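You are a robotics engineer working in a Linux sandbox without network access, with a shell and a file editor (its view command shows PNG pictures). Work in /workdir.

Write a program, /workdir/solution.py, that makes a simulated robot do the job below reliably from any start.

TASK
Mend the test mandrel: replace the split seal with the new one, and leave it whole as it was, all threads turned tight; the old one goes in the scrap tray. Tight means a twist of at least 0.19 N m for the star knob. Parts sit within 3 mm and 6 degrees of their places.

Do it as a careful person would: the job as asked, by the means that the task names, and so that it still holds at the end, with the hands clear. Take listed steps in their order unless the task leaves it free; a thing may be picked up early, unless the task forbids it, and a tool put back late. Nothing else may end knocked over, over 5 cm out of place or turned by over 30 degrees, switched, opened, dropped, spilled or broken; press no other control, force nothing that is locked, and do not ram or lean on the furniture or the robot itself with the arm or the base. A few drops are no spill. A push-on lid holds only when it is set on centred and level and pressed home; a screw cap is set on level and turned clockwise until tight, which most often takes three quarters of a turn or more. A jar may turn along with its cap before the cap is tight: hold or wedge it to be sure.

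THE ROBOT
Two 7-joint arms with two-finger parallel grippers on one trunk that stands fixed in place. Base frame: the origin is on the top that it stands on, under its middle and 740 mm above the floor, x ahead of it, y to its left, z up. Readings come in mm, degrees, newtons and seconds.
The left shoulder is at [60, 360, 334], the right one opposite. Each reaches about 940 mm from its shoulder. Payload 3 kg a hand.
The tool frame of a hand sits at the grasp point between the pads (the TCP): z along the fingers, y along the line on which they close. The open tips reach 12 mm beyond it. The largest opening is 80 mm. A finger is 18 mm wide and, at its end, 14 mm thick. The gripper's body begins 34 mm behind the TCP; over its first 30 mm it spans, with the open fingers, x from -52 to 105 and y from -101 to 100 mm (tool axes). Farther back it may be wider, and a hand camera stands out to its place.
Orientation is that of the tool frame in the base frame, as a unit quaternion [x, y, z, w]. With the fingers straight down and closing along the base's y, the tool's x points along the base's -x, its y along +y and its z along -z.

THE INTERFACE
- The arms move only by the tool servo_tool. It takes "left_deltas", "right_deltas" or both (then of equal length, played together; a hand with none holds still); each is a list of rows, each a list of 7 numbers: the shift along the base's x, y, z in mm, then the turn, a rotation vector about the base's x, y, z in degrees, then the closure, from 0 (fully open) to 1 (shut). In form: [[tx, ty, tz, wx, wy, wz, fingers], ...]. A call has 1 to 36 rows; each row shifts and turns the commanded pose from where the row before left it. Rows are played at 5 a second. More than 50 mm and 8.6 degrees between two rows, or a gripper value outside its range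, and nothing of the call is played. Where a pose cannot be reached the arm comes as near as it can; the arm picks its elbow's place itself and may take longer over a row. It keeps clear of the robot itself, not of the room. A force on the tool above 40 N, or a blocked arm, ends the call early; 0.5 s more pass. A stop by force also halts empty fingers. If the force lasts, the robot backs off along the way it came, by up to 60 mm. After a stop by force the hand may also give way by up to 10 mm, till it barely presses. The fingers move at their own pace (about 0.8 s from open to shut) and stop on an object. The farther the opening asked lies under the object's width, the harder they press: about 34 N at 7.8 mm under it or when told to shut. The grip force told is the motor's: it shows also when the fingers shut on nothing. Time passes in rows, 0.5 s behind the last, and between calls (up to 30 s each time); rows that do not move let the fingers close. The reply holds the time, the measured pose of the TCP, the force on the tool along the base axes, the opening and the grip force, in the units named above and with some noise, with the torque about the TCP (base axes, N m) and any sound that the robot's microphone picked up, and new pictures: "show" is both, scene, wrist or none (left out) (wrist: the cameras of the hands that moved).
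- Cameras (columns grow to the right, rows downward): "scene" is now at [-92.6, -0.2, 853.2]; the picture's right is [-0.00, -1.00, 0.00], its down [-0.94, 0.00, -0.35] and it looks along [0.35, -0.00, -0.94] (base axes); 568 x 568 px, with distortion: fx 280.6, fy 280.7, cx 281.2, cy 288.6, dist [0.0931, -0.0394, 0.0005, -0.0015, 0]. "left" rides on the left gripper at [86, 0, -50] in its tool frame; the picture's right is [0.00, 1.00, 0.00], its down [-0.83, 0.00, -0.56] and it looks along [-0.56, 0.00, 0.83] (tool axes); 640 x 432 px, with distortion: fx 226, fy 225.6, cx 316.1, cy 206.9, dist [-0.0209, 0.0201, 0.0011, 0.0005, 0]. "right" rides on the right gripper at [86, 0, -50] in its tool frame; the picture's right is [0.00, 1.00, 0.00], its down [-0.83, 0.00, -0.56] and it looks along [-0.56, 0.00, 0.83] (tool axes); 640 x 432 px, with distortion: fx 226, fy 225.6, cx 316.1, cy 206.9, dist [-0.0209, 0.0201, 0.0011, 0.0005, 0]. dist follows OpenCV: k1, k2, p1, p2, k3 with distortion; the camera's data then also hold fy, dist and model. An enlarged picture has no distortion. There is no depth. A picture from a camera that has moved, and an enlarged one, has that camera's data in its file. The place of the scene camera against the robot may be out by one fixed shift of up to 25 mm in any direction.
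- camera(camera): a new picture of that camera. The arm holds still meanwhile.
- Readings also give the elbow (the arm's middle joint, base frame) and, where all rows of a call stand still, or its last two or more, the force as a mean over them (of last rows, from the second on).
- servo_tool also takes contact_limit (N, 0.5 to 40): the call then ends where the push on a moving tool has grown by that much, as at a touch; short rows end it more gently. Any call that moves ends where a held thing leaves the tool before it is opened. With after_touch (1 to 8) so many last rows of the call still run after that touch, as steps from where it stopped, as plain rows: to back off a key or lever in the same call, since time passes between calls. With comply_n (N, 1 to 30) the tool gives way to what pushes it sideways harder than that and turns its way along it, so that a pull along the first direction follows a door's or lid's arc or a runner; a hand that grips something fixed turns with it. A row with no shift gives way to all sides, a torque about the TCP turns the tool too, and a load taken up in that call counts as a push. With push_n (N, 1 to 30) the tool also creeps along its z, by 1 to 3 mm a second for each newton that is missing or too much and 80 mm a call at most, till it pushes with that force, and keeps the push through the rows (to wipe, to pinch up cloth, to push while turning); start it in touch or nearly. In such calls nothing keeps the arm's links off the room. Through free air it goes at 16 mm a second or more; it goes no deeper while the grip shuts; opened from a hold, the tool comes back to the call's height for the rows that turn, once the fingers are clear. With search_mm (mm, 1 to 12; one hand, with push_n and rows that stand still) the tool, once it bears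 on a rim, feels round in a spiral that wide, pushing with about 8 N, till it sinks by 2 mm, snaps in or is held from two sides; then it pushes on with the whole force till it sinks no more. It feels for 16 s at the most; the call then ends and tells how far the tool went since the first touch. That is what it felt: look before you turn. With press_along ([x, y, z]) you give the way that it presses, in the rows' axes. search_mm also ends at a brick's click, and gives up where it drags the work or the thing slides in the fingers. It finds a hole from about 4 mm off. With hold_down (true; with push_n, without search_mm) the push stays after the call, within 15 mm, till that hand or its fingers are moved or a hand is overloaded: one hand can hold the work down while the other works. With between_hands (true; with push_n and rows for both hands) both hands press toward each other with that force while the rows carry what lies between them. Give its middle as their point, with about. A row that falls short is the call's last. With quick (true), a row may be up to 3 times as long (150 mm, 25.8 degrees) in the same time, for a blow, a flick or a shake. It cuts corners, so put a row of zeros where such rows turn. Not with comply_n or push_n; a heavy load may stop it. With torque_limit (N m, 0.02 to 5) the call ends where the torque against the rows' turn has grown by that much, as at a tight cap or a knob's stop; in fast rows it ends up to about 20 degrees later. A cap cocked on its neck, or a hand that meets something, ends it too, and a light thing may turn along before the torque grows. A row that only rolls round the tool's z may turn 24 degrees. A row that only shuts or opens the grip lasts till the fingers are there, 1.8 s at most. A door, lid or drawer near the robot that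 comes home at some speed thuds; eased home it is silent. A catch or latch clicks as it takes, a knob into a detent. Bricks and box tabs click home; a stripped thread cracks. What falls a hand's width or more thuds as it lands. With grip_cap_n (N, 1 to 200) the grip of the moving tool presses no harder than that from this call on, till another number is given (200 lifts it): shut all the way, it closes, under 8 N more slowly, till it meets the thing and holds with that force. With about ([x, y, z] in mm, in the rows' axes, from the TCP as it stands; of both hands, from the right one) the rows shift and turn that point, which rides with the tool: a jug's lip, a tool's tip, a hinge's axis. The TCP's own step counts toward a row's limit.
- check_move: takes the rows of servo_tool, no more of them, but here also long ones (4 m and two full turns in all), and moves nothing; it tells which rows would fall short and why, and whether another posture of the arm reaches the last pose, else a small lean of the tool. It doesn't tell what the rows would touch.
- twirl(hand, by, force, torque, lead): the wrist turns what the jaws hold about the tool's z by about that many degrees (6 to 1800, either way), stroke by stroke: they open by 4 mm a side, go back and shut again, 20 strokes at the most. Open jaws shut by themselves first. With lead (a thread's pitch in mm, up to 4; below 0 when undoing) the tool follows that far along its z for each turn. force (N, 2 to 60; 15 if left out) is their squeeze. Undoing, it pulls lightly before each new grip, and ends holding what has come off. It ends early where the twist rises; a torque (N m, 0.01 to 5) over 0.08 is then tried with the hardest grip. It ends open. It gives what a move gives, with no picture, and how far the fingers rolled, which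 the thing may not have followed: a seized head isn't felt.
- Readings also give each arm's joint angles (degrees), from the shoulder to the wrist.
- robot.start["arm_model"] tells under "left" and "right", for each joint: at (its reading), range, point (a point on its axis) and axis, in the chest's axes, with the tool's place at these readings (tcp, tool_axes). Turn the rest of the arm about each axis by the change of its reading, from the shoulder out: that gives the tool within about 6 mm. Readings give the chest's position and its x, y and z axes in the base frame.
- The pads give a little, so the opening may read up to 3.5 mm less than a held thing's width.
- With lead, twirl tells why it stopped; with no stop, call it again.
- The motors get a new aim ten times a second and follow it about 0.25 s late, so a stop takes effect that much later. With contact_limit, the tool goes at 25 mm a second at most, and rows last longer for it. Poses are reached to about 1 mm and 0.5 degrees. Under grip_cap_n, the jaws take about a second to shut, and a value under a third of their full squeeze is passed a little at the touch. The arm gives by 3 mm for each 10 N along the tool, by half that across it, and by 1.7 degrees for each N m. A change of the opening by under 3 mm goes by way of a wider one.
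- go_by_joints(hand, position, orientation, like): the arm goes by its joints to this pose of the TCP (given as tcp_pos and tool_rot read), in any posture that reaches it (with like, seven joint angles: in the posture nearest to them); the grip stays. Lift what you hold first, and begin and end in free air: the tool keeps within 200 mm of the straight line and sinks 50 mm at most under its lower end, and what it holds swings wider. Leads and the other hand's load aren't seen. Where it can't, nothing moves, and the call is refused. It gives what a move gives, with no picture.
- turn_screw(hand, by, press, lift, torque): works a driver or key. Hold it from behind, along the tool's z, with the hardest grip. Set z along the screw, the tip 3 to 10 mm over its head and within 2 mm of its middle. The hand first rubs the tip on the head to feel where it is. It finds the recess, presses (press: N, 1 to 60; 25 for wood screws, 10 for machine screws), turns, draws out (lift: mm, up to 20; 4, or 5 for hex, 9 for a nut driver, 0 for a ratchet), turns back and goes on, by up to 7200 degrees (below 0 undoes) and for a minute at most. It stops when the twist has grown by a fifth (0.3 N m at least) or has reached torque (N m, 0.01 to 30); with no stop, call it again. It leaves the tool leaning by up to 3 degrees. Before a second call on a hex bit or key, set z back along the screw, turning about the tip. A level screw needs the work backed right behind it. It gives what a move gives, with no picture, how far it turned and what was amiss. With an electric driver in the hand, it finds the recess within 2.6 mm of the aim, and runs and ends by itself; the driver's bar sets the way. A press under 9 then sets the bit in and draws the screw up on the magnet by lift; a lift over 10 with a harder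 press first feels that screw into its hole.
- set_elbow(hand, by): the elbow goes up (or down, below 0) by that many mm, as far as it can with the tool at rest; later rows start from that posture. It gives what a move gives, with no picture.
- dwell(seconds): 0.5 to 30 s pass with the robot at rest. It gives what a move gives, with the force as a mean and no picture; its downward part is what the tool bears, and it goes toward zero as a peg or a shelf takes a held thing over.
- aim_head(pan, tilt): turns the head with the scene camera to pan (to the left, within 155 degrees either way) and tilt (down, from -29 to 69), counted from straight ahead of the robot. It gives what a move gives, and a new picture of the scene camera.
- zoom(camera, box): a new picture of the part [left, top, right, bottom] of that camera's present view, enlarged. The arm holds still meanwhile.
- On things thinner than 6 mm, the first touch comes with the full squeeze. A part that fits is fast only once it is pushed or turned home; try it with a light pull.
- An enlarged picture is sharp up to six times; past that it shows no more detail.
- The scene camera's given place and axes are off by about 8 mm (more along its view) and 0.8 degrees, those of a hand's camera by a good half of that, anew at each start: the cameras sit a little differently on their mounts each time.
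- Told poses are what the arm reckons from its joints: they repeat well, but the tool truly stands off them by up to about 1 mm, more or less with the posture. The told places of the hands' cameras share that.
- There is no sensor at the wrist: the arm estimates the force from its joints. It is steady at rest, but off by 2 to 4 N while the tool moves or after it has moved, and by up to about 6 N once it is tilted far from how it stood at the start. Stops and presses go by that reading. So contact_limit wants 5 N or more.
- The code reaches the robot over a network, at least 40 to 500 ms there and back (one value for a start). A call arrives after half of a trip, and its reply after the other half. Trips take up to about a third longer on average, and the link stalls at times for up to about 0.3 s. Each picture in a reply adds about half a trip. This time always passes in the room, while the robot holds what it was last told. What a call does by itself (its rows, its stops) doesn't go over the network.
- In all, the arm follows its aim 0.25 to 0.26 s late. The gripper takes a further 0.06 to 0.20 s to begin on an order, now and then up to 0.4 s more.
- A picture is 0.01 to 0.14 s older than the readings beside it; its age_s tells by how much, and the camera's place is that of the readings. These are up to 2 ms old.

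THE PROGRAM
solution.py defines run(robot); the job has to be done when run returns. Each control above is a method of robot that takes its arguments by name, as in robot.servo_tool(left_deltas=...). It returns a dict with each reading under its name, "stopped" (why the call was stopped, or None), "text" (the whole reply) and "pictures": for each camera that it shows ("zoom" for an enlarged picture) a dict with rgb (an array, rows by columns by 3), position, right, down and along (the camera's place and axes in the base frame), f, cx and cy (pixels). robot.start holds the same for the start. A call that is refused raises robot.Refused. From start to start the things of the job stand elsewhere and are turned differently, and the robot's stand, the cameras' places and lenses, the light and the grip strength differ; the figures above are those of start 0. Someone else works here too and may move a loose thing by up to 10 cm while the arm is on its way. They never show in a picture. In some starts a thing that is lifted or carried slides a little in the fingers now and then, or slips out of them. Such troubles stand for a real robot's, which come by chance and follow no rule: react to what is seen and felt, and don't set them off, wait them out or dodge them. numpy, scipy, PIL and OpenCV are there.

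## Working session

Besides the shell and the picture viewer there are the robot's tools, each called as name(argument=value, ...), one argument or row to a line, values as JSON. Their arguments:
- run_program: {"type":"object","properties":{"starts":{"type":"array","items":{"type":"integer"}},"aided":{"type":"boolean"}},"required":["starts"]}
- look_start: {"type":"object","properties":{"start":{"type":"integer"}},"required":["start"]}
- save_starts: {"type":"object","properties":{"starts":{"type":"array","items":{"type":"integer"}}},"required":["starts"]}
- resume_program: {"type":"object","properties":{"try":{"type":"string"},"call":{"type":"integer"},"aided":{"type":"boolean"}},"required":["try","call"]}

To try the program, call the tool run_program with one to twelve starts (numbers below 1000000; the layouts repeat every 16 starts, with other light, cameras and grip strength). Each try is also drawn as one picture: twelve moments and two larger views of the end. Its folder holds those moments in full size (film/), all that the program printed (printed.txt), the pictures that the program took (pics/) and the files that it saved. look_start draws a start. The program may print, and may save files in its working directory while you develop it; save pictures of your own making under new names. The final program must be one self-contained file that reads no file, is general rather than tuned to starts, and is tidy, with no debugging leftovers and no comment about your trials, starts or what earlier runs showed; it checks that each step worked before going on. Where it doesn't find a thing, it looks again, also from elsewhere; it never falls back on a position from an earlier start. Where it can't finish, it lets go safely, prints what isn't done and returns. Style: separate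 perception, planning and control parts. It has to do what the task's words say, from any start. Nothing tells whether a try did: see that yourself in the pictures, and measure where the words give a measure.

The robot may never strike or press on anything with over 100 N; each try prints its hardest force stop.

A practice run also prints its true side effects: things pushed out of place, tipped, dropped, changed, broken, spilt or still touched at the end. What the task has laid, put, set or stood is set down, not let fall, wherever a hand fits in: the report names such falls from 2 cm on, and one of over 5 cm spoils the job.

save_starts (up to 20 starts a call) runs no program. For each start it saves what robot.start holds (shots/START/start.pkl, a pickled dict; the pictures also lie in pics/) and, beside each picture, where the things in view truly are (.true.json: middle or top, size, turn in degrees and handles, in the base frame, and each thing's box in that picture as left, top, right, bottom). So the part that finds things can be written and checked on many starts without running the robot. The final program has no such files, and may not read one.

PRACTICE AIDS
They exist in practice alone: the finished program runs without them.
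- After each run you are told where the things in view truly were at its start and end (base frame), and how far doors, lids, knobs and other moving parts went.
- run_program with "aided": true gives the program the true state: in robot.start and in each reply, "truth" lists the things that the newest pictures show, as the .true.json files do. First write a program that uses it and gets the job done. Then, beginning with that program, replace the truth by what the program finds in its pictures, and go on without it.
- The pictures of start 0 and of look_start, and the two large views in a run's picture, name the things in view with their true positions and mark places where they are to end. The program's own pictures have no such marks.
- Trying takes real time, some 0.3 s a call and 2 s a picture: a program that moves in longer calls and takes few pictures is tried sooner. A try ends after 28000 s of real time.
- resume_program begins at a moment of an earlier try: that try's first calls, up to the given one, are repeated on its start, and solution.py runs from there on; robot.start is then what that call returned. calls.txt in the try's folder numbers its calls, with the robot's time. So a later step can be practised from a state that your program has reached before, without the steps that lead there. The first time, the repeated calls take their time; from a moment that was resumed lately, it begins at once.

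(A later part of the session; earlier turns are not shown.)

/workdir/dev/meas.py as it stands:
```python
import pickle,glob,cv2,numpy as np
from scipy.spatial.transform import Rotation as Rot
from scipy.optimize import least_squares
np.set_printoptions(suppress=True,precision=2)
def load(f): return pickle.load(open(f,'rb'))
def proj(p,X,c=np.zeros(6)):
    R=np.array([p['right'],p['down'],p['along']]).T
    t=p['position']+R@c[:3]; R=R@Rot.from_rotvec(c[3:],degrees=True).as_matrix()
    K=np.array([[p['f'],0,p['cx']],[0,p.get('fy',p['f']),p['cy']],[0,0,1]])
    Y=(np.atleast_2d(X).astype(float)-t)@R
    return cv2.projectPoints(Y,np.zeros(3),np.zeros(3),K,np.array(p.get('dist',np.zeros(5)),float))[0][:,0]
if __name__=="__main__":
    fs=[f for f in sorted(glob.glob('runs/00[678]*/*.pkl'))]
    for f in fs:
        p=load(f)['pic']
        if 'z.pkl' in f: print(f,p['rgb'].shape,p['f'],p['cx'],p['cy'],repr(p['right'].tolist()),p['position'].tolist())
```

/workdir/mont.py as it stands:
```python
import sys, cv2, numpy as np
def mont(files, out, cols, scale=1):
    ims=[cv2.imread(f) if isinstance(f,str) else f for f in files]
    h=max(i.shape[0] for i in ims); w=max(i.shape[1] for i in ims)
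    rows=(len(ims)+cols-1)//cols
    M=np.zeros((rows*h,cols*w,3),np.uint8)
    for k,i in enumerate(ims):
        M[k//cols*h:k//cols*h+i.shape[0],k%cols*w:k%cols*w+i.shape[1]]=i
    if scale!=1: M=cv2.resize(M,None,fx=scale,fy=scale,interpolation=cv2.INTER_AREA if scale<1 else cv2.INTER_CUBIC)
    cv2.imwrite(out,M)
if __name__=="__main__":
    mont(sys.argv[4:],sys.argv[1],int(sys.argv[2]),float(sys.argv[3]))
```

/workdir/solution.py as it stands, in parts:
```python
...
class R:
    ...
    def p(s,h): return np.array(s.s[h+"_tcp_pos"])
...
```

run_program(
  starts=[0,1,3,4,5,6,7,8,10,11,12,13],
  aided=true,
)

```text
start 0: the program ran to its end; ended at 32 s after 19 calls; force stops 0; side effects: none; picture: runs/011_start0/film.png
truly, at the start (base frame, mm): seal middle [67.0, 168.0, 8.0], turned 25.0 degrees; pressure ring middle [195.0, 80.0, 88.0], turned -90.0 degrees; star knob middle [195.0, 80.0, 109.0], turned -90.0 degrees; split seal middle [195.0, 80.0, 73.0], turned -90.0 degrees; scrap top [195.0, -170.0, 4.0], turned -90.0 degrees; mandrel leaflet middle [396.0, -28.0, 133.0], turned -92.0 degrees
truly, at the end (base frame, mm): distance sleeve middle [195.0, 80.0, 45.0], turned -90.0 degrees; backing ring middle [195.0, 80.0, 60.0], turned -90.0 degrees; seal middle [67.0, 168.0, 8.0], turned 25.0 degrees; pressure ring middle [195.0, 80.0, 88.0], turned -90.0 degrees; star knob middle [195.0, 80.0, 109.0], turned -90.0 degrees; split seal middle [195.0, 80.0, 73.0], turned -90.0 degrees; scrap top [195.0, -170.0, 4.0], turned -90.0 degrees; mandrel leaflet middle [396.0, -28.0, 133.0], turned -92.0 degrees; seal tray middle [205.0, 320.0, 11.0], turned -90.0 degrees; scrap tray middle [195.0, -170.0, 11.0], turned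 -90.0 degrees
park -70 None t 8.3 [513.  359.9 716.3] [0.   0.11 0.  ] F [0.0, 1.8, 0.7] T [-0.27, 0.03, -0.24] w 80.0 0.0 q [-3.8, 0.2, 3.8, 57.8, 0.0, 122.1, 0.1]
 t 14.2 [299.5 170.1 399.9] [-0.35 34.44 -0.12] F [1.6, -0.1, 1.0] T [-0.12, 0.02, 0.13] w 80.0 0.0 q [38.8, 16.4, 19.9, 89.1, 23.2, 94.4, 56.9]
 t 18.5 [194.8  80.9 165.3] [-0.12  0.   29.91] F [0.9, 0.5, 1.8] T [-0.19, 0.12, 0.15] w 80.0 0.2 q [43.2, 2.2, 29.6, 144.6, -2.1, 33.6, 44.6]
 t 25.6 [194.6  81.5 165.2] [   0.62    0.47 -150.34] F [0.8, 1.3, -0.3] T [-0.38, 0.01, 0.14] w 80.0 0.0 q [37.2, 2.2, 35.6, 145.0, -2.7, 32.8, -134.6]
 t 29.2 [194.7  79.6 164.6] [  0.28  -0.14 119.84] F [-0.5, 1.4, 0.1] T [-0.21, -0.08, 0.13] w 80.0 0.0 q [39.4, 2.0, 33.3, 145.1, -1.6, 32.9, -45.8]

start 1: the program ran to its end; ended at 28 s after 19 calls; force stops 0; side effects: none; picture: runs/011_start1/film.png
truly, at the start (base frame, mm): distance sleeve middle [195.0, 80.0, 45.0], turned -90.0 degrees; backing ring middle [195.0, 80.0, 60.0], turned -90.0 degrees; seal middle [63.0, 134.0, 8.0], turned -10.0 degrees; pressure ring middle [195.0, 80.0, 88.0], turned -90.0 degrees; star knob middle [195.0, 80.0, 109.0], turned -90.0 degrees; split seal middle [195.0, 80.0, 73.0], turned -90.0 degrees; mandrel leaflet middle [447.0, 11.0, 133.0], turned -98.0 degrees
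truly, at the end (base frame, mm): distance sleeve middle [195.0, 80.0, 45.0], turned -90.0 degrees; backing ring middle [195.0, 80.0, 60.0], turned -90.0 degrees; seal middle [63.0, 134.0, 8.0], turned -10.0 degrees; pressure ring middle [195.0, 80.0, 88.0], turned -90.0 degrees; star knob middle [195.0, 80.0, 109.0], turned -90.0 degrees; split seal middle [195.0, 80.0, 73.0], turned -90.0 degrees; mandrel leaflet middle [447.0, 11.0, 133.0], turned -98.0 degrees; seal tray middle [205.0, 320.0, 11.0], turned -90.0 degrees; scrap tray middle [195.0, -170.0, 11.0], turned -90.0 degrees
park -70 None t 7.4 [512.4 359.6 716.8] [0. 0. 0.] F [1.0, 0.7, 0.0] T [0.0, 0.14, 0.0] w 80.1 0.1 q [1.4, 0.1, -1.3, 57.8, 0.0, 122.1, 0.1]
 t 12.5 [300.  170.1 398.6] [ 0.12 34.3   0.12] F [0.4, -0.5, 1.1] T [0.13, -0.04, 0.15] w 80.1 0.0 q [37.6, 16.2, 21.2, 89.7, 23.1, 93.7, 56.6]
 t 16.5 [194.4  80.2 164.8] [ 0.12  0.12 29.66] F [-1.4, 2.1, 1.7] T [-0.19, -0.26, 0.05] w 80.1 0.1 q [41.9, 2.1, 30.8, 144.9, -1.7, 33.3, 44.5]
 t 22.8 [196.   80.4 164.8] [   0.      0.   -149.98] F [0.4, -0.8, 2.0] T [0.09, -0.08, -0.06] w 80.1 0.0 q [35.7, 2.4, 36.9, 144.7, -2.6, 33.4, -135.3]
 t 26.1 [195.1  80.5 164.3] [ -0.  -0. 120.] F [-0.6, 1.2, 1.5] T [0.05, -0.08, 0.04] w 80.1 0.1 q [38.5, 2.3, 34.2, 144.8, -2.3, 33.4, -45.4]

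start 3: the program ran to its end; ended at 27 s after 19 calls; force stops 0; side effects: none; picture: runs/011_start3/film.png
truly, at the start (base frame, mm): distance sleeve middle [195.0, 80.0, 45.0], turned -90.0 degrees; backing ring middle [195.0, 80.0, 60.0], turned -90.0 degrees; seal middle [298.0, 136.0, 8.0], turned 179.0 degrees; pressure ring middle [195.0, 80.0, 88.0], turned -90.0 degrees; star knob middle [195.0, 80.0, 109.0], turned -90.0 degrees; split seal middle [195.0, 80.0, 73.0], turned -90.0 degrees; mandrel leaflet middle [475.0, 93.0, 133.0], turned -81.0 degrees
truly, at the end (base frame, mm): distance sleeve middle [195.0, 80.0, 45.0], turned -90.0 degrees; backing ring middle [195.0, 80.0, 60.0], turned -90.0 degrees; seal middle [298.0, 136.0, 8.0], turned 179.0 degrees; pressure ring middle [195.0, 80.0, 88.0], turned -90.0 degrees; star knob middle [195.0, 80.0, 109.0], turned -90.0 degrees; split seal middle [195.0, 80.0, 73.0], turned -90.0 degrees; seal tray middle [205.0, 320.0, 11.0], turned -90.0 degrees; mandrel leaflet middle [475.0, 93.0, 133.0], turned -81.0 degrees; scrap tray middle [195.0, -170.0, 11.0], turned -90.0 degrees
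park -70 None t 7.2 [512.  360.2 716.1] [ 0.   -0.11  0.  ] F [0.0, 0.2, 1.0] T [-0.1, -0.04, -0.16] w 80.0 0.1 q [-1.1, -0.3, 1.0, 58.5, 0.0, 121.7, -0.1]
 t 12.2 [301.  169.3 400.3] [-0.12 34.3  -0.12] F [-1.7, -0.6, -1.6] T [0.18, -0.26, -0.2] w 80.0 0.0 q [42.0, 15.9, 15.9, 89.3, 24.3, 94.5, 55.9]
 t 16.4 [195.4  79.6 164. ] [ 0.    0.35 29.8 ] F [-0.5, 1.7, 1.7] T [0.08, 0.07, 0.07] w 80.0 0.0 q [47.0, 2.1, 25.7, 144.8, -1.2, 33.4, 43.8]
 t 22.6 [195.5  80.1 164.8] [   0.47    0.16 -149.87] F [0.2, 1.1, 1.0] T [0.06, -0.21, 0.01] w 80.0 0.0 q [41.3, 2.1, 31.4, 144.9, -2.3, 33.2, -135.4]
 t 25.7 [195.5  79.6 165.2] [  0.14  -0.28 119.74] F [0.6, 1.9, 0.2] T [-0.12, 0.07, -0.19] w 80.0 0.1 q [43.0, 1.9, 29.7, 145.0, -1.6, 33.2, -45.7]

start 4: the program ran to its end; ended at 29 s after 19 calls; force stops 0; side effects: none; picture: runs/011_start4/film.png
truly, at the start (base frame, mm): distance sleeve middle [195.0, 180.0, 45.0], turned -90.0 degrees; backing ring middle [195.0, 180.0, 60.0], turned -90.0 degrees; seal middle [51.0, 179.0, 8.0], turned 92.0 degrees; pressure ring middle [195.0, 180.0, 88.0], turned -90.0 degrees; star knob middle [195.0, 180.0, 109.0], turned -90.0 degrees; split seal middle [195.0, 180.0, 73.0], turned -90.0 degrees; scrap top [195.0, -70.0, 4.0], turned -90.0 degrees; mandrel leaflet middle [471.0, 143.0, 133.0], turned -102.0 degrees; seal tray middle [205.0, 420.0, 11.0], turned -90.0 degrees
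truly, at the end (base frame, mm): distance sleeve middle [195.0, 180.0, 45.0], turned -90.0 degrees; backing ring middle [195.0, 180.0, 60.0], turned -90.0 degrees; seal middle [51.0, 179.0, 8.0], turned 92.0 degrees; pressure ring middle [195.0, 180.0, 88.0], turned -90.0 degrees; star knob middle [195.0, 180.0, 109.0], turned -90.0 degrees; split seal middle [195.0, 180.0, 73.0], turned -90.0 degrees; scrap top [195.0, -70.0, 4.0], turned -90.0 degrees; seal tray middle [205.0, 420.0, 11.0], turned -90.0 degrees; mandrel leaflet middle [471.0, 143.0, 133.0], turned -102.0 degrees; scrap tray middle [195.0, -70.0, 11.0], turned -90.0 degrees
park -70 None t 8.0 [512.4 359.9 715.9] [0. 0. 0.] F [-0.5, -0.6, -0.6] T [-0.11, -0.2, 0.1] w 80.2 0.0 q [-10.5, -0.1, 10.5, 58.3, 0.0, 121.9, 0.0]
 t 13.5 [299.7 170.1 400.1] [-0.47 34.08  0.  ] F [-0.9, -0.3, -1.2] T [0.01, -0.27, -0.27] w 80.2 0.1 q [42.8, 16.0, 15.2, 89.1, 24.2, 94.6, 56.1]
 t 17.3 [194.5 180.7 164.9] [-0.12  0.12 29.8 ] F [-0.6, 0.3, -0.3] T [0.03, -0.11, 0.0] w 80.2 0.0 q [56.5, 16.2, 19.6, 125.3, -8.3, 39.9, 52.0]
 t 23.6 [195.4 180.7 165.4] [   0.16   -0.16 -150.09] F [0.2, -0.1, -0.9] T [0.03, -0.24, -0.1] w 80.2 0.1 q [28.4, 22.8, 48.1, 124.5, -25.4, 42.9, -116.5]
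 t 26.9 [195.1 179.2 164.5] [  0.28  -0.   120.  ] F [-0.1, -0.8, 0.7] T [-0.07, -0.07, 0.01] w 80.2 0.1 q [42.1, 18.2, 33.9, 125.5, -15.2, 40.2, -33.6]

start 5: the program ran to its end; ended at 29 s after 19 calls; force stops 0; side effects: none; picture: runs/011_start5/film.png
truly, at the start (base frame, mm): distance sleeve middle [195.0, 80.0, 45.0], turned -90.0 degrees; backing ring middle [195.0, 80.0, 60.0], turned -90.0 degrees; seal middle [317.0, 205.0, 8.0], turned 48.0 degrees; pressure ring middle [195.0, 80.0, 88.0], turned -90.0 degrees; star knob middle [195.0, 80.0, 109.0], turned -90.0 degrees; split seal middle [195.0, 80.0, 73.0], turned -90.0 degrees; mandrel leaflet middle [481.0, 138.0, 133.0], turned -90.0 degrees
truly, at the end (base frame, mm): distance sleeve middle [195.0, 80.0, 45.0], turned -90.0 degrees; backing ring middle [195.0, 80.0, 60.0], turned -90.0 degrees; seal middle [317.0, 205.0, 8.0], turned 48.0 degrees; pressure ring middle [195.0, 80.0, 88.0], turned -90.0 degrees; star knob middle [195.0, 80.0, 109.0], turned -90.0 degrees; split seal middle [195.0, 80.0, 73.0], turned -90.0 degrees; scrap top [195.0, -170.0, 4.0], turned -90.0 degrees; seal tray middle [205.0, 320.0, 11.0], turned -90.0 degrees; scrap tray middle [195.0, -170.0, 11.0], turned -90.0 degrees; mandrel leaflet middle [481.0, 138.0, 133.0], turned -90.0 degrees
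park -70 None t 7.9 [512.5 360.  716.1] [ 0.   -0.23 -0.11] F [0.7, -0.6, -1.3] T [-0.01, 0.11, 0.03] w 80.0 0.1 q [1.5, -0.3, -1.5, 58.5, 0.0, 121.6, -0.1]
 t 13.2 [299.8 170.4 398.7] [-0.35 34.3   0.12] F [2.6, -2.2, -0.9] T [0.34, 0.36, -0.59] w 80.0 0.0 q [40.7, 16.3, 17.7, 89.1, 23.7, 94.4, 56.2]
 t 17.1 [195.1  80.4 165.5] [ 0.23  0.   29.66] F [2.6, 1.5, 0.0] T [-0.1, 0.3, -0.18] w 80.0 0.0 q [45.3, 1.9, 27.4, 144.9, -1.4, 33.3, 44.3]
 t 23.8 [195.1  79.9 165.3] [  -0.16    0.47 -149.73] F [0.9, -0.2, -0.7] T [0.07, 0.24, -0.08] w 80.0 0.0 q [39.4, 1.9, 33.3, 145.1, -1.6, 33.1, -136.2]
 t 27.3 [195.2  79.6 165.5] [  0.14  -0.   119.59] F [1.0, 0.1, -0.7] T [-0.02, 0.21, -0.25] w 80.0 0.1 q [41.3, 1.9, 31.4, 145.0, -1.6, 33.4, -45.6]

start 6: the program ran to its end; ended at 30 s after 19 calls; force stops 0; side effects: none; picture: runs/011_start6/film.png
truly, at the start (base frame, mm): distance sleeve middle [195.0, 180.0, 45.0], turned -90.0 degrees; backing ring middle [195.0, 180.0, 60.0], turned -90.0 degrees; pressure ring middle [195.0, 180.0, 88.0], turned -90.0 degrees; star knob middle [195.0, 180.0, 109.0], turned -90.0 degrees; split seal middle [195.0, 180.0, 73.0], turned -90.0 degrees; scrap top [195.0, -70.0, 4.0], turned -90.0 degrees; mandrel leaflet middle [412.0, 282.0, 133.0], turned -83.0 degrees
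truly, at the end (base frame, mm): distance sleeve middle [195.0, 180.0, 45.0], turned -90.0 degrees; backing ring middle [195.0, 180.0, 60.0], turned -90.0 degrees; seal middle [49.0, 157.0, 8.0], turned -52.0 degrees; pressure ring middle [195.0, 180.0, 88.0], turned -90.0 degrees; star knob middle [195.0, 180.0, 109.0], turned -90.0 degrees; split seal middle [195.0, 180.0, 73.0], turned -90.0 degrees; scrap top [195.0, -70.0, 4.0], turned -90.0 degrees; mandrel leaflet middle [412.0, 282.0, 133.0], turned -83.0 degrees; seal tray middle [205.0, 420.0, 11.0], turned -90.0 degrees; scrap tray middle [195.0, -70.0, 11.0], turned -90.0 degrees
park -70 None t 8.8 [512.  360.6 716.1] [ 0.   -0.11  0.  ] F [-0.6, 0.0, -0.9] T [0.18, -0.01, 0.06] w 79.9 0.0 q [-17.5, -0.4, 17.3, 58.5, 0.1, 121.7, -0.1]
 t 14.0 [300.  170.7 399.8] [-0.35 33.97 -0.12] F [-0.3, -0.7, 0.4] T [-0.1, -0.13, -0.05] w 79.9 0.1 q [44.2, 15.9, 13.5, 89.0, 24.6, 94.7, 55.9]
 t 18.1 [194.5 179.7 164.9] [-0.35  0.23 29.8 ] F [0.5, -0.4, 1.4] T [-0.07, -0.07, 0.05] w 79.9 0.1 q [57.5, 16.0, 18.6, 125.4, -7.9, 40.0, 51.7]
 t 24.8 [195.1 179.8 165.5] [  -0.16    0.31 -149.84] F [0.1, -0.6, 1.4] T [-0.03, 0.09, 0.0] w 79.9 0.1 q [29.0, 22.2, 47.4, 124.8, -24.1, 42.3, -117.8]
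 t 28.4 [195.3 179.7 164.6] [  0.28   0.14 119.9 ] F [0.4, -0.5, 0.0] T [-0.06, 0.11, 0.0] w 79.9 0.0 q [43.1, 18.1, 33.0, 125.4, -14.7, 40.3, -33.9]

start 7: the program ran to its end; ended at 29 s after 19 calls; force stops 0; side effects: none; picture: runs/011_start7/film.png
truly, at the start (base frame, mm): seal middle [84.0, 198.0, 8.0], turned -152.0 degrees; pressure ring middle [195.0, 80.0, 88.0], turned -90.0 degrees; star knob middle [195.0, 80.0, 109.0], turned -90.0 degrees; split seal middle [195.0, 80.0, 73.0], turned -90.0 degrees; scrap top [195.0, -170.0, 4.0], turned -90.0 degrees; mandrel leaflet middle [431.0, 104.0, 133.0], turned -79.0 degrees; seal tray middle [205.0, 320.0, 11.0], turned -90.0 degrees
truly, at the end (base frame, mm): distance sleeve middle [195.0, 80.0, 45.0], turned -90.0 degrees; backing ring middle [195.0, 80.0, 60.0], turned -90.0 degrees; seal middle [84.0, 198.0, 8.0], turned -152.0 degrees; pressure ring middle [195.0, 80.0, 88.0], turned -90.0 degrees; star knob middle [195.0, 80.0, 109.0], turned -90.0 degrees; split seal middle [195.0, 80.0, 73.0], turned -90.0 degrees; mandrel leaflet middle [431.0, 104.0, 133.0], turned -79.0 degrees; seal tray middle [205.0, 320.0, 11.0], turned -90.0 degrees; scrap tray middle [195.0, -170.0, 11.0], turned -90.0 degrees
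park -70 None t 7.9 [512.7 360.1 716.6] [ 0.11 -0.11  0.11] F [-1.8, 1.4, 0.7] T [-0.21, -0.14, -0.09] w 80.0 0.0 q [-1.8, 0.0, 1.9, 58.0, -0.1, 121.9, 0.1]
 t 13.5 [300.5 171.1 399.4] [ 0.   33.97 -0.23] F [-1.9, -2.4, 0.7] T [0.29, -0.19, -0.06] w 80.0 0.1 q [38.6, 16.3, 20.1, 89.4, 23.1, 93.8, 56.8]
 t 17.6 [194.3  79.5 164.6] [ 0.    0.12 29.66] F [0.6, -1.1, 0.3] T [0.12, 0.08, 0.11] w 80.0 0.0 q [43.1, 1.9, 29.7, 145.1, -1.4, 33.3, 44.3]
 t 24.2 [194.7  80.  165.4] [   0.      0.   -149.87] F [1.3, 0.4, 1.1] T [-0.01, 0.12, -0.08] w 80.0 0.0 q [37.2, 2.1, 35.6, 144.9, -2.2, 33.5, -135.7]
 t 27.6 [195.   80.3 164.7] [ -0.     0.14 119.84] F [0.0, 0.5, 0.2] T [-0.06, 0.01, 0.05] w 80.0 0.1 q [39.6, 2.3, 33.2, 144.8, -2.1, 33.4, -45.3]

start 8: the program ran to its end; ended at 34 s after 19 calls; force stops 0; side effects: none; picture: runs/011_start8/film.png
truly, at the start (base frame, mm): seal middle [176.0, 174.0, 12.0], turned 152.0 degrees; pressure ring middle [195.0, -20.0, 88.0], turned -90.0 degrees; star knob middle [195.0, -20.0, 109.0], turned -90.0 degrees; split seal middle [195.0, -20.0, 73.0], turned -90.0 degrees; scrap top [195.0, -270.0, 4.0], turned -90.0 degrees; mandrel leaflet middle [465.0, 21.0, 133.0], turned -86.0 degrees; scrap tray middle [195.0, -270.0, 11.0], turned -90.0 degrees
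truly, at the end (base frame, mm): distance sleeve middle [195.0, -20.0, 45.0], turned -90.0 degrees; seal middle [176.0, 174.0, 12.0], turned 152.0 degrees; pressure ring middle [195.0, -20.0, 88.0], turned -90.0 degrees; star knob middle [195.0, -20.0, 109.0], turned -90.0 degrees; split seal middle [195.0, -20.0, 73.0], turned -90.0 degrees; seal tray middle [193.0, 216.0, 11.0], turned -62.0 degrees; mandrel leaflet middle [465.0, 21.0, 133.0], turned -86.0 degrees; scrap tray middle [195.0, -270.0, 11.0], turned -90.0 degrees
park -70 None t 10.2 [512.3 359.7 716.9] [ 0.   -0.11  0.  ] F [-0.3, -0.1, 0.8] T [-0.15, 0.25, 0.1] w 80.1 0.1 q [7.7, -0.1, -7.7, 58.1, 0.0, 121.9, 0.1]
 t 16.6 [300.5 170.  399.6] [-0.35 34.19  0.12] F [0.4, 0.2, -0.1] T [-0.13, -0.18, -0.14] w 80.1 0.0 q [29.6, 17.6, 30.9, 89.4, 20.3, 93.3, 58.6]
 t 21.0 [194.5 -19.7 165.3] [ 0.    0.12 29.8 ] F [0.8, 0.4, 1.9] T [0.01, -0.02, 0.0] w 80.1 0.1 q [31.9, -15.9, 40.5, 161.4, 19.5, 32.4, 24.8]
 t 27.9 [195.  -20.9 164.7] [   0.31    0.   -149.87] F [1.6, -0.6, 1.9] T [-0.08, -0.01, -0.06] w 80.1 0.1 q [58.4, -13.0, 11.0, 162.2, 4.4, 30.5, -144.8]
 t 31.7 [195.3 -19.7 165. ] [  0.41  -0.14 119.49] F [0.3, 0.3, 1.4] T [-0.13, -0.06, -0.17] w 80.1 0.1 q [46.4, -13.6, 24.1, 161.8, 11.3, 31.0, -59.3]

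start 10: the program ran to its end; ended at 31 s after 19 calls; force stops 0; side effects: none; picture: runs/011_start10/film.png
truly, at the start (base frame, mm): seal middle [240.0, 307.0, 12.0], turned -93.0 degrees; pressure ring middle [195.0, 30.0, 88.0], turned -90.0 degrees; star knob middle [195.0, 30.0, 109.0], turned -90.0 degrees; split seal middle [195.0, 30.0, 73.0], turned -90.0 degrees; scrap top [195.0, -220.0, 4.0], turned -90.0 degrees; mandrel leaflet middle [393.0, -37.0, 133.0], turned -90.0 degrees; seal tray middle [266.0, 290.0, 11.0], turned -117.0 degrees
truly, at the end (base frame, mm): distance sleeve middle [195.0, 30.0, 45.0], turned -90.0 degrees; backing ring middle [195.0, 30.0, 60.0], turned -90.0 degrees; seal middle [240.0, 307.0, 12.0], turned -93.0 degrees; pressure ring middle [195.0, 30.0, 88.0], turned -90.0 degrees; star knob middle [195.0, 30.0, 109.0], turned -90.0 degrees; split seal middle [195.0, 30.0, 73.0], turned -90.0 degrees; scrap top [195.0, -220.0, 4.0], turned -90.0 degrees; mandrel leaflet middle [393.0, -37.0, 133.0], turned -90.0 degrees; scrap tray middle [195.0, -220.0, 11.0], turned -90.0 degrees; seal tray middle [266.0, 290.0, 11.0], turned -117.0 degrees
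park -70 None t 8.1 [512.1 359.6 716.2] [0. 0. 0.] F [0.0, 0.6, -1.5] T [0.0, -0.05, -0.23] w 79.9 0.1 q [3.5, -0.1, -3.4, 58.2, 0.0, 121.9, 0.1]
 t 13.5 [299.7 170.4 399.4] [-0.47 34.08  0.23] F [1.6, -0.3, 1.6] T [-0.02, 0.12, 0.08] w 79.9 0.0 q [41.2, 16.2, 17.2, 89.1, 23.6, 94.5, 56.2]
 t 17.9 [194.1  31.1 165.1] [-0.12  0.   30.02] F [0.6, 0.0, 1.5] T [0.06, 0.06, 0.11] w 79.9 0.1 q [46.0, -5.6, 25.8, 153.5, 4.5, 31.7, 37.8]
 t 24.8 [194.8  30.6 164.6] [   0.     -0.31 -149.98] F [-0.7, -0.3, 0.8] T [0.11, 0.12, -0.03] w 79.9 0.1 q [56.5, -5.2, 14.9, 153.5, 2.3, 31.7, -140.6]
 t 28.6 [194.4  29.3 164.5] [ -0.28  -0.14 119.74] F [0.2, -0.7, -0.2] T [0.1, 0.04, 0.02] w 79.9 0.0 q [49.9, -5.7, 21.7, 153.9, 3.6, 31.4, -51.3]

start 11: the program ran to its end; ended at 26 s after 19 calls; force stops 0; side effects: none; picture: runs/011_start11/film.png
truly, at the start (base frame, mm): seal middle [81.0, 184.0, 12.0], turned -112.0 degrees; pressure ring middle [195.0, -20.0, 88.0], turned -90.0 degrees; star knob middle [195.0, -20.0, 109.0], turned -90.0 degrees; split seal middle [195.0, -20.0, 73.0], turned -90.0 degrees; scrap top [195.0, -270.0, 4.0], turned -90.0 degrees; mandrel leaflet middle [453.0, -133.0, 133.0], turned -101.0 degrees
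truly, at the end (base frame, mm): distance sleeve middle [195.0, -20.0, 45.0], turned -90.0 degrees; backing ring middle [195.0, -20.0, 60.0], turned -90.0 degrees; seal middle [81.0, 184.0, 12.0], turned -112.0 degrees; pressure ring middle [195.0, -20.0, 88.0], turned -90.0 degrees; star knob middle [195.0, -20.0, 109.0], turned -90.0 degrees; split seal middle [195.0, -20.0, 73.0], turned -90.0 degrees; seal tray middle [124.0, 179.0, 11.0], turned -62.0 degrees; mandrel leaflet middle [453.0, -133.0, 133.0], turned -101.0 degrees; scrap tray middle [195.0, -270.0, 11.0], turned -90.0 degrees
park -70 None t 7.4 [512.1 359.9 716.2] [0.   0.   0.11] F [-0.1, -1.7, -1.6] T [0.16, 0.07, 0.02] w 80.0 0.1 q [5.1, -0.2, -5.0, 58.3, -0.1, 121.9, 0.1]
 t 11.9 [299.8 170.5 399.9] [ 0.35 34.08 -0.23] F [-0.9, -1.5, 1.5] T [0.06, -0.23, -0.25] w 80.0 0.0 q [29.6, 17.1, 30.7, 90.0, 20.8, 92.6, 58.4]
 t 15.5 [194.3 -19.9 165.5] [-0.23  0.   30.02] F [0.1, 0.1, 0.1] T [-0.06, -0.11, -0.1] w 80.0 0.1 q [32.2, -15.9, 40.1, 161.4, 19.0, 32.6, 25.1]
 t 21.6 [195.  -20.1 165.1] [   0.      0.16 -149.98] F [1.2, -1.4, 0.8] T [0.23, 0.01, 0.03] w 80.0 0.1 q [58.8, -12.9, 10.5, 162.0, 4.7, 30.7, -145.0]
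 t 24.8 [194.8 -20.1 165. ] [  0.14  -0.   119.74] F [0.4, 0.1, 0.3] T [-0.04, -0.03, -0.08] w 80.0 0.0 q [46.7, -13.7, 23.9, 161.9, 10.9, 31.1, -59.1]

start 12: the program ran to its end; ended at 29 s after 19 calls; force stops 0; side effects: none; picture: runs/011_start12/film.png
truly, at the start (base frame, mm): distance sleeve middle [195.0, -20.0, 45.0], turned -90.0 degrees; backing ring middle [195.0, -20.0, 60.0], turned -90.0 degrees; seal middle [33.0, 200.0, 8.0], turned -113.0 degrees; pressure ring middle [195.0, -20.0, 88.0], turned -90.0 degrees; star knob middle [195.0, -20.0, 109.0], turned -90.0 degrees; split seal middle [195.0, -20.0, 73.0], turned -90.0 degrees; scrap top [195.0, -270.0, 4.0], turned -90.0 degrees; mandrel leaflet middle [470.0, -69.0, 133.0], turned -82.0 degrees; scrap tray middle [195.0, -270.0, 11.0], turned -90.0 degrees
truly, at the end (base frame, mm): distance sleeve middle [195.0, -20.0, 45.0], turned -90.0 degrees; backing ring middle [195.0, -20.0, 60.0], turned -90.0 degrees; seal middle [33.0, 200.0, 8.0], turned -113.0 degrees; pressure ring middle [195.0, -20.0, 88.0], turned -90.0 degrees; star knob middle [195.0, -20.0, 109.0], turned -90.0 degrees; split seal middle [195.0, -20.0, 73.0], turned -90.0 degrees; scrap top [195.0, -270.0, 4.0], turned -90.0 degrees; seal tray middle [205.0, 220.0, 11.0], turned -90.0 degrees; mandrel leaflet middle [470.0, -69.0, 133.0], turned -82.0 degrees; scrap tray middle [195.0, -270.0, 11.0], turned -90.0 degrees
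park -70 None t 8.0 [512.7 359.8 716.1] [ 0.    0.   -0.11] F [0.6, 0.7, 0.2] T [-0.09, 0.2, -0.01] w 80.0 0.0 q [10.5, 0.0, -10.4, 58.1, 0.0, 121.9, 0.0]
 t 13.6 [299.6 170.3 399.7] [ 0.23 34.3   0.  ] F [-3.4, -1.7, -0.4] T [0.08, -0.17, 0.01] w 80.0 0.1 q [29.0, 17.2, 31.4, 90.1, 20.7, 92.6, 58.4]
 t 17.5 [193.6 -19.8 165.5] [ 0.   -0.12 30.02] F [-1.5, 0.0, 0.1] T [-0.06, -0.19, 0.07] w 80.0 0.1 q [31.9, -16.2, 40.8, 161.5, 19.8, 32.4, 24.5]
 t 24.0 [194.8 -19.8 164.8] [  -0.16   -0.47 -150.2 ] F [1.9, -0.9, -0.3] T [0.12, 0.13, -0.05] w 80.0 0.1 q [58.3, -12.7, 11.1, 161.8, 4.4, 31.1, -144.5]
 t 27.4 [195.5 -20.2 165.1] [ -0.42   0.28 119.84] F [-0.2, -0.8, -1.6] T [-0.01, 0.06, 0.16] w 80.0 0.0 q [46.0, -13.7, 24.5, 161.8, 10.3, 31.3, -58.7]

start 13: the program ran to its end; ended at 28 s after 19 calls; force stops 0; side effects: none; picture: runs/011_start13/film.png
truly, at the start (base frame, mm): seal middle [213.0, 327.0, 12.0], turned -115.0 degrees; pressure ring middle [195.0, 80.0, 88.0], turned -90.0 degrees; star knob middle [195.0, 80.0, 109.0], turned -90.0 degrees; split seal middle [195.0, 80.0, 73.0], turned -90.0 degrees; scrap top [195.0, -170.0, 4.0], turned -90.0 degrees; mandrel leaflet middle [483.0, 173.0, 133.0], turned -89.0 degrees; seal tray middle [252.0, 336.0, 11.0], turned -105.0 degrees
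truly, at the end (base frame, mm): distance sleeve middle [195.0, 80.0, 45.0], turned -90.0 degrees; backing ring middle [195.0, 80.0, 60.0], turned -90.0 degrees; seal middle [213.0, 327.0, 12.0], turned -115.0 degrees; pressure ring middle [195.0, 80.0, 88.0], turned -90.0 degrees; star knob middle [195.0, 80.0, 109.0], turned -90.0 degrees; split seal middle [195.0, 80.0, 73.0], turned -90.0 degrees; scrap tray middle [195.0, -170.0, 11.0], turned -90.0 degrees; seal tray middle [252.0, 336.0, 11.0], turned -105.0 degrees; mandrel leaflet middle [483.0, 173.0, 133.0], turned -89.0 degrees
park -70 None t 7.8 [512.7 359.8 716.4] [0.   0.11 0.  ] F [3.8, -0.7, 1.6] T [0.02, 0.34, 0.01] w 79.9 0.0 q [-2.4, 0.1, 2.4, 57.9, 0.0, 122.1, 0.0]
 t 12.5 [299.7 170.8 399.3] [ 0.   34.44  0.23] F [-0.9, 0.2, 0.3] T [-0.19, -0.2, 0.12] w 79.9 0.0 q [42.8, 16.0, 15.2, 89.3, 24.6, 94.5, 55.5]
 t 16.4 [195.   80.9 164.6] [ 0.    0.   29.91] F [-1.1, 0.4, 1.1] T [-0.06, -0.15, 0.03] w 79.9 0.0 q [47.8, 2.1, 25.0, 144.7, -1.5, 33.4, 44.1]
 t 22.7 [194.9  79.2 164.7] [  -0.16    0.47 -149.73] F [-0.1, 0.0, 2.0] T [-0.08, -0.08, -0.08] w 79.9 0.1 q [41.6, 1.8, 31.0, 145.2, -1.2, 32.9, -136.6]
 t 26.0 [194.7  81.1 165. ] [ -0.14  -0.   119.74] F [-0.9, -1.0, 3.2] T [0.15, -0.13, 0.13] w 79.9 0.0 q [43.5, 2.2, 29.3, 144.6, -2.1, 33.5, -45.2]
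```

```bash
cd /workdir
python3 - <<'E'
import sys; sys.path.insert(0,'/workdir/dev')
from meas import *
from mont import mont
ims=[]
for s,k in ((0,0),(4,1),(6,1),(7,0),(10,1),(11,0),(11,1),(13,1),(5,1)):
    ims.append(load(f'runs/011_start{s}/0{k}_over.pkl')['pic']['rgb'][:400,60:580,::-1])
mont(ims,'pics/m.png',3)
E
```

```text
(no output)
```

View /workdir/pics/m.png

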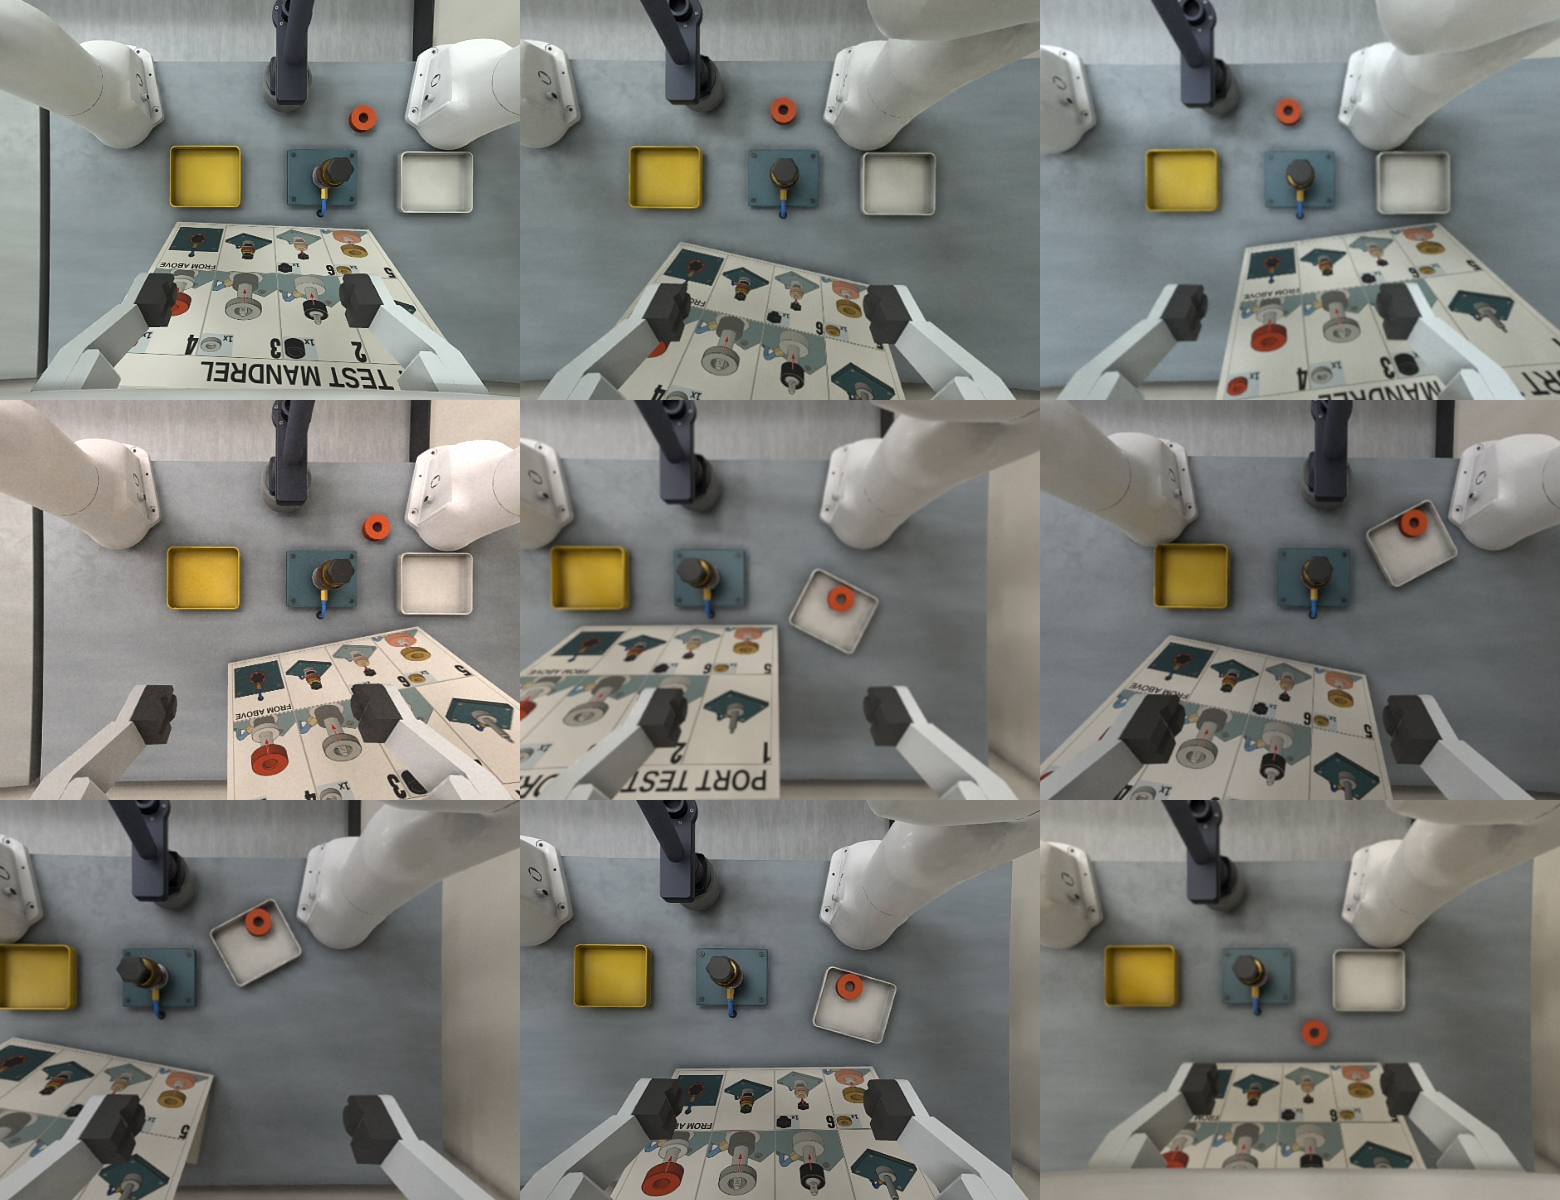

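```bash
cd /workdir
cat > dev/cal0.py <<'E'
import sys; sys.path.insert(0,'/workdir/dev'); sys.path.insert(0,'/workdir')
from meas import *
from mont import mont
S=[0,1,3,4,5,6,7,8,10,11,12,13]
def ortho(p,c,x0,y0,z,half,res):
    g=np.arange(-half,half+res/2,res); X,Y=np.meshgrid(g,g)
    P=np.stack([X+x0,Y+y0,X*0+z],-1).reshape(-1,3)
    uv=proj(p,P,c).reshape(len(g),len(g),2).astype(np.float32)
    return cv2.remap(p['rgb'],uv[...,0],uv[...,1],cv2.INTER_LINEAR),g
obs=[]
for si,s in enumerate(S):
    for k in (2,3,4):
        d=load(f'runs/011_start{s}/0{k}_cal.pkl');p=d['pic'];m=[t for t in d['truth'] if t['name']=='star knob'][0]['centre']
        for sx in(-1,1):
            for sy in(-1,1):
                o,g=ortho(p,np.zeros(6),m[0]+sx*48,m[1]+sy*63,16,18,0.5)
                L=np.log(o[...,1:].astype(np.float32).mean(-1)+5)
                r=np.hypot(*np.meshgrid(np.arange(-16,17)*.5,np.arange(-16,17)*.5)); T=(r>5).astype(np.float32)
                sc=cv2.matchTemplate(L,T,cv2.TM_CCOEFF_NORMED); sc=cv2.resize(sc,None,fx=5,fy=5,interpolation=cv2.INTER_CUBIC)
                j,i=np.unravel_index(sc.argmax(),sc.shape)
                if sc.max()>0.75:
                    X=[m[0]+sx*48-10+((i+.5)/5-.5)*.5,m[1]+sy*63-10+((j+.5)/5-.5)*.5,16]
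                    obs.append((si,p,m,sx,sy,proj(p,X)[0]))
print(len(obs))
def res(v):
    return np.concatenate([proj(p,[m[0]+sx*v[0]+v[3+8*si+6],m[1]+sy*v[1]+v[3+8*si+7],v[2]],v[3+8*si:9+8*si])[0]-uv for si,p,m,sx,sy,uv in obs]+[v[3:]*np.tile([.1,.1,.1,1,1,1,.1,.1],len(S))])
r=least_squares(res,np.r_[48,63,16,np.zeros(8*len(S))],loss='soft_l1',f_scale=.5)
print(r.x[:3]);print(r.x[3:].reshape(-1,8));print(np.percentile(abs(r.fun[:2*len(obs)]),[50,90,100]))
C={s:r.x[3+8*i:9+8*i] for i,s in enumerate(S)};pickle.dump(C,open('dev/C.pkl','wb'))
ims=[]
for s in (0,13):
    d=load(f'runs/011_start{s}/04_cal.pkl');ims.append(ortho(d['pic'],C[s],195,80,122,27,0.12)[0][...,::-1]*2)
ims.append(ortho(d['pic'],C[s],195,80,15,90,0.4)[0][...,::-1])
for s in (0,13,10): ims.append((255*(load(f'runs/011_start{s}/05_knob.pkl')['pic']['rgb'][:,95:545,::-1]/255)**.7).astype(np.uint8))
mont(ims,'pics/m.png',3)
E
python3 dev/cal0.py
```

```text
54
[45.46 60.12 20.32]
[[-1.35  0.48 -4.45 -0.03 -0.04  0.15 -0.15  0.69]
 [ 1.17 -0.57  3.51 -0.03  0.04 -0.01  0.18  0.97]
 [-3.94 -0.25  1.22 -0.   -0.13 -0.03 -2.09  2.82]
 [ 2.61 -2.86  2.59 -0.12 -0.92 -0.77 -0.41  1.35]
 [-0.11  4.12 -6.44 -0.38 -0.53  0.13 -0.52  0.42]
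 [ 4.1  -2.22 -1.65 -0.02 -0.41  0.27  0.69  0.23]
 [-2.36 -0.75  0.59  0.02 -0.07 -0.05  0.53 -0.04]
 [-0.37  2.52  1.33 -0.09 -0.   -0.02 -2.78 -0.98]
 [ 1.49 -1.41  3.36  0.   -0.13  0.35 -0.35 -0.14]
 [ 0.21  0.15 -0.04 -0.01  0.01  0.    0.02 -0.24]
 [ 1.57 -1.08 -2.25 -0.3  -0.01 -0.09 -0.08  1.75]
 [ 0.34  3.19  1.11 -0.11  0.01  0.02  0.18  0.15]]
[0.13 0.64 1.61]
```

View /workdir/pics/m.png

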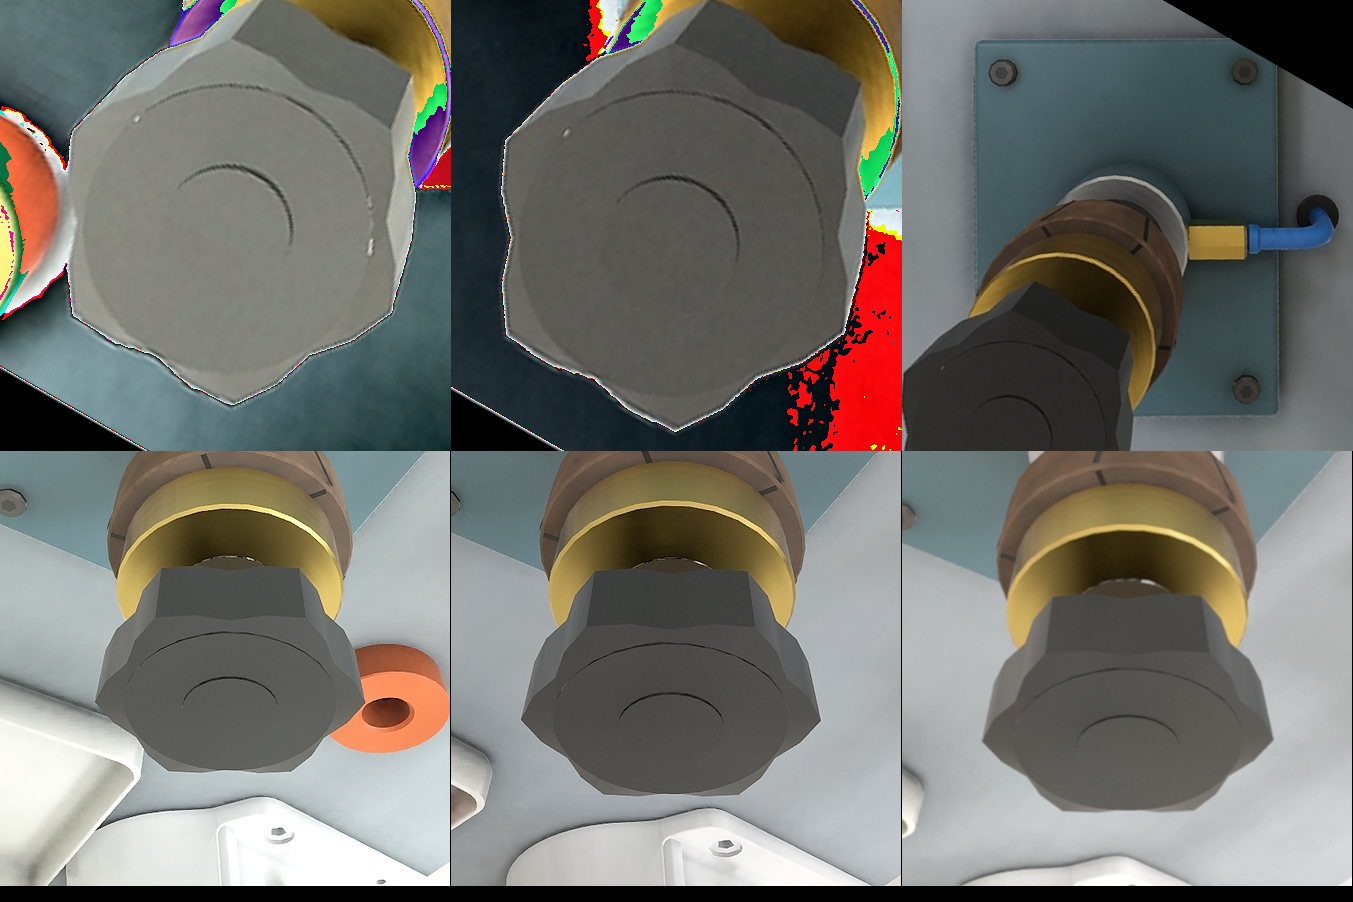

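```bash
cd /workdir; cat > dev/col.py <<'E'
import sys; sys.path.insert(0,'/workdir/dev'); sys.path.insert(0,'/workdir')
from meas import *
C=pickle.load(open('dev/C.pkl','rb'))
def f(p,X,c,r=1):
    u,v=np.round(proj(p,X,c)[0]).astype(int) if len(X)==3 else X
    c=np.log(np.median(p['rgb'][v-r:v+r+1,u-r:u+r+1].reshape(-1,3),0)+8.)
    return "%5.2f %5.2f %3d"%(c[0]-c[1],c[2]-c[1],np.exp(c[1])-8)
print('   palm | table | seal | yellow | teal | knob || zoom: teal | bolt | knob | brass | brown')
for s,c in C.items():
    d=load(f'runs/011_start{s}/01_over.pkl');p=d['pic'];T={t['name']:np.array(t.get('centre',t.get('top'))) for t in d['truth']};m=T['star knob']
    z=load(f'runs/011_start{s}/04_cal.pkl')['pic'];k=load(f'runs/011_start{s}/05_knob.pkl')['pic']
    u=np.array([.5,-.866,0])
    print('%2d'%s,'|'.join([f(p,(320,422),c),f(p,[195,m[1]-125,0],c),f(p,T['seal']+[19,0,8],c),f(p,T['scrap tray'],c),f(p,[160,m[1]+45,15],c),f(p,m+[0,0,13],c),'',f(z,[195,m[1]-55,15],c),f(z,[243,m[1]-63,18],c),f(z,m+[0,0,13],c),f(k,m+23*u+[0,0,-21],c),f(k,m+27*u+[0,0,-34],c)]))
E
python3 dev/col.py
```

```text
   palm | table | seal | yellow | teal | knob || zoom: teal | bolt | knob | brass | brownTraceback (most recent call last):
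  File "/workdir/dev/col.py", line 13, in <module>
    print('%2d'%s,'|'.join([f(p,(320,422),c),f(p,[195,m[1]-125,0],c),f(p,T['seal']+[19,0,8],c),f(p,T['scrap tray'],c),f(p,[160,m[1]+45,15],c),f(p,m+[0,0,13],c),'',f(z,[195,m[1]-55,15],c),f(z,[243,m[1]-63,18],c),f(z,m+[0,0,13],c),f(k,m+23*u+[0,0,-21],c),f(k,m+27*u+[0,0,-34],c)]))
                                                                                                   ~^^^^^^^^^^^^^^
KeyError: 'scrap tray'
```

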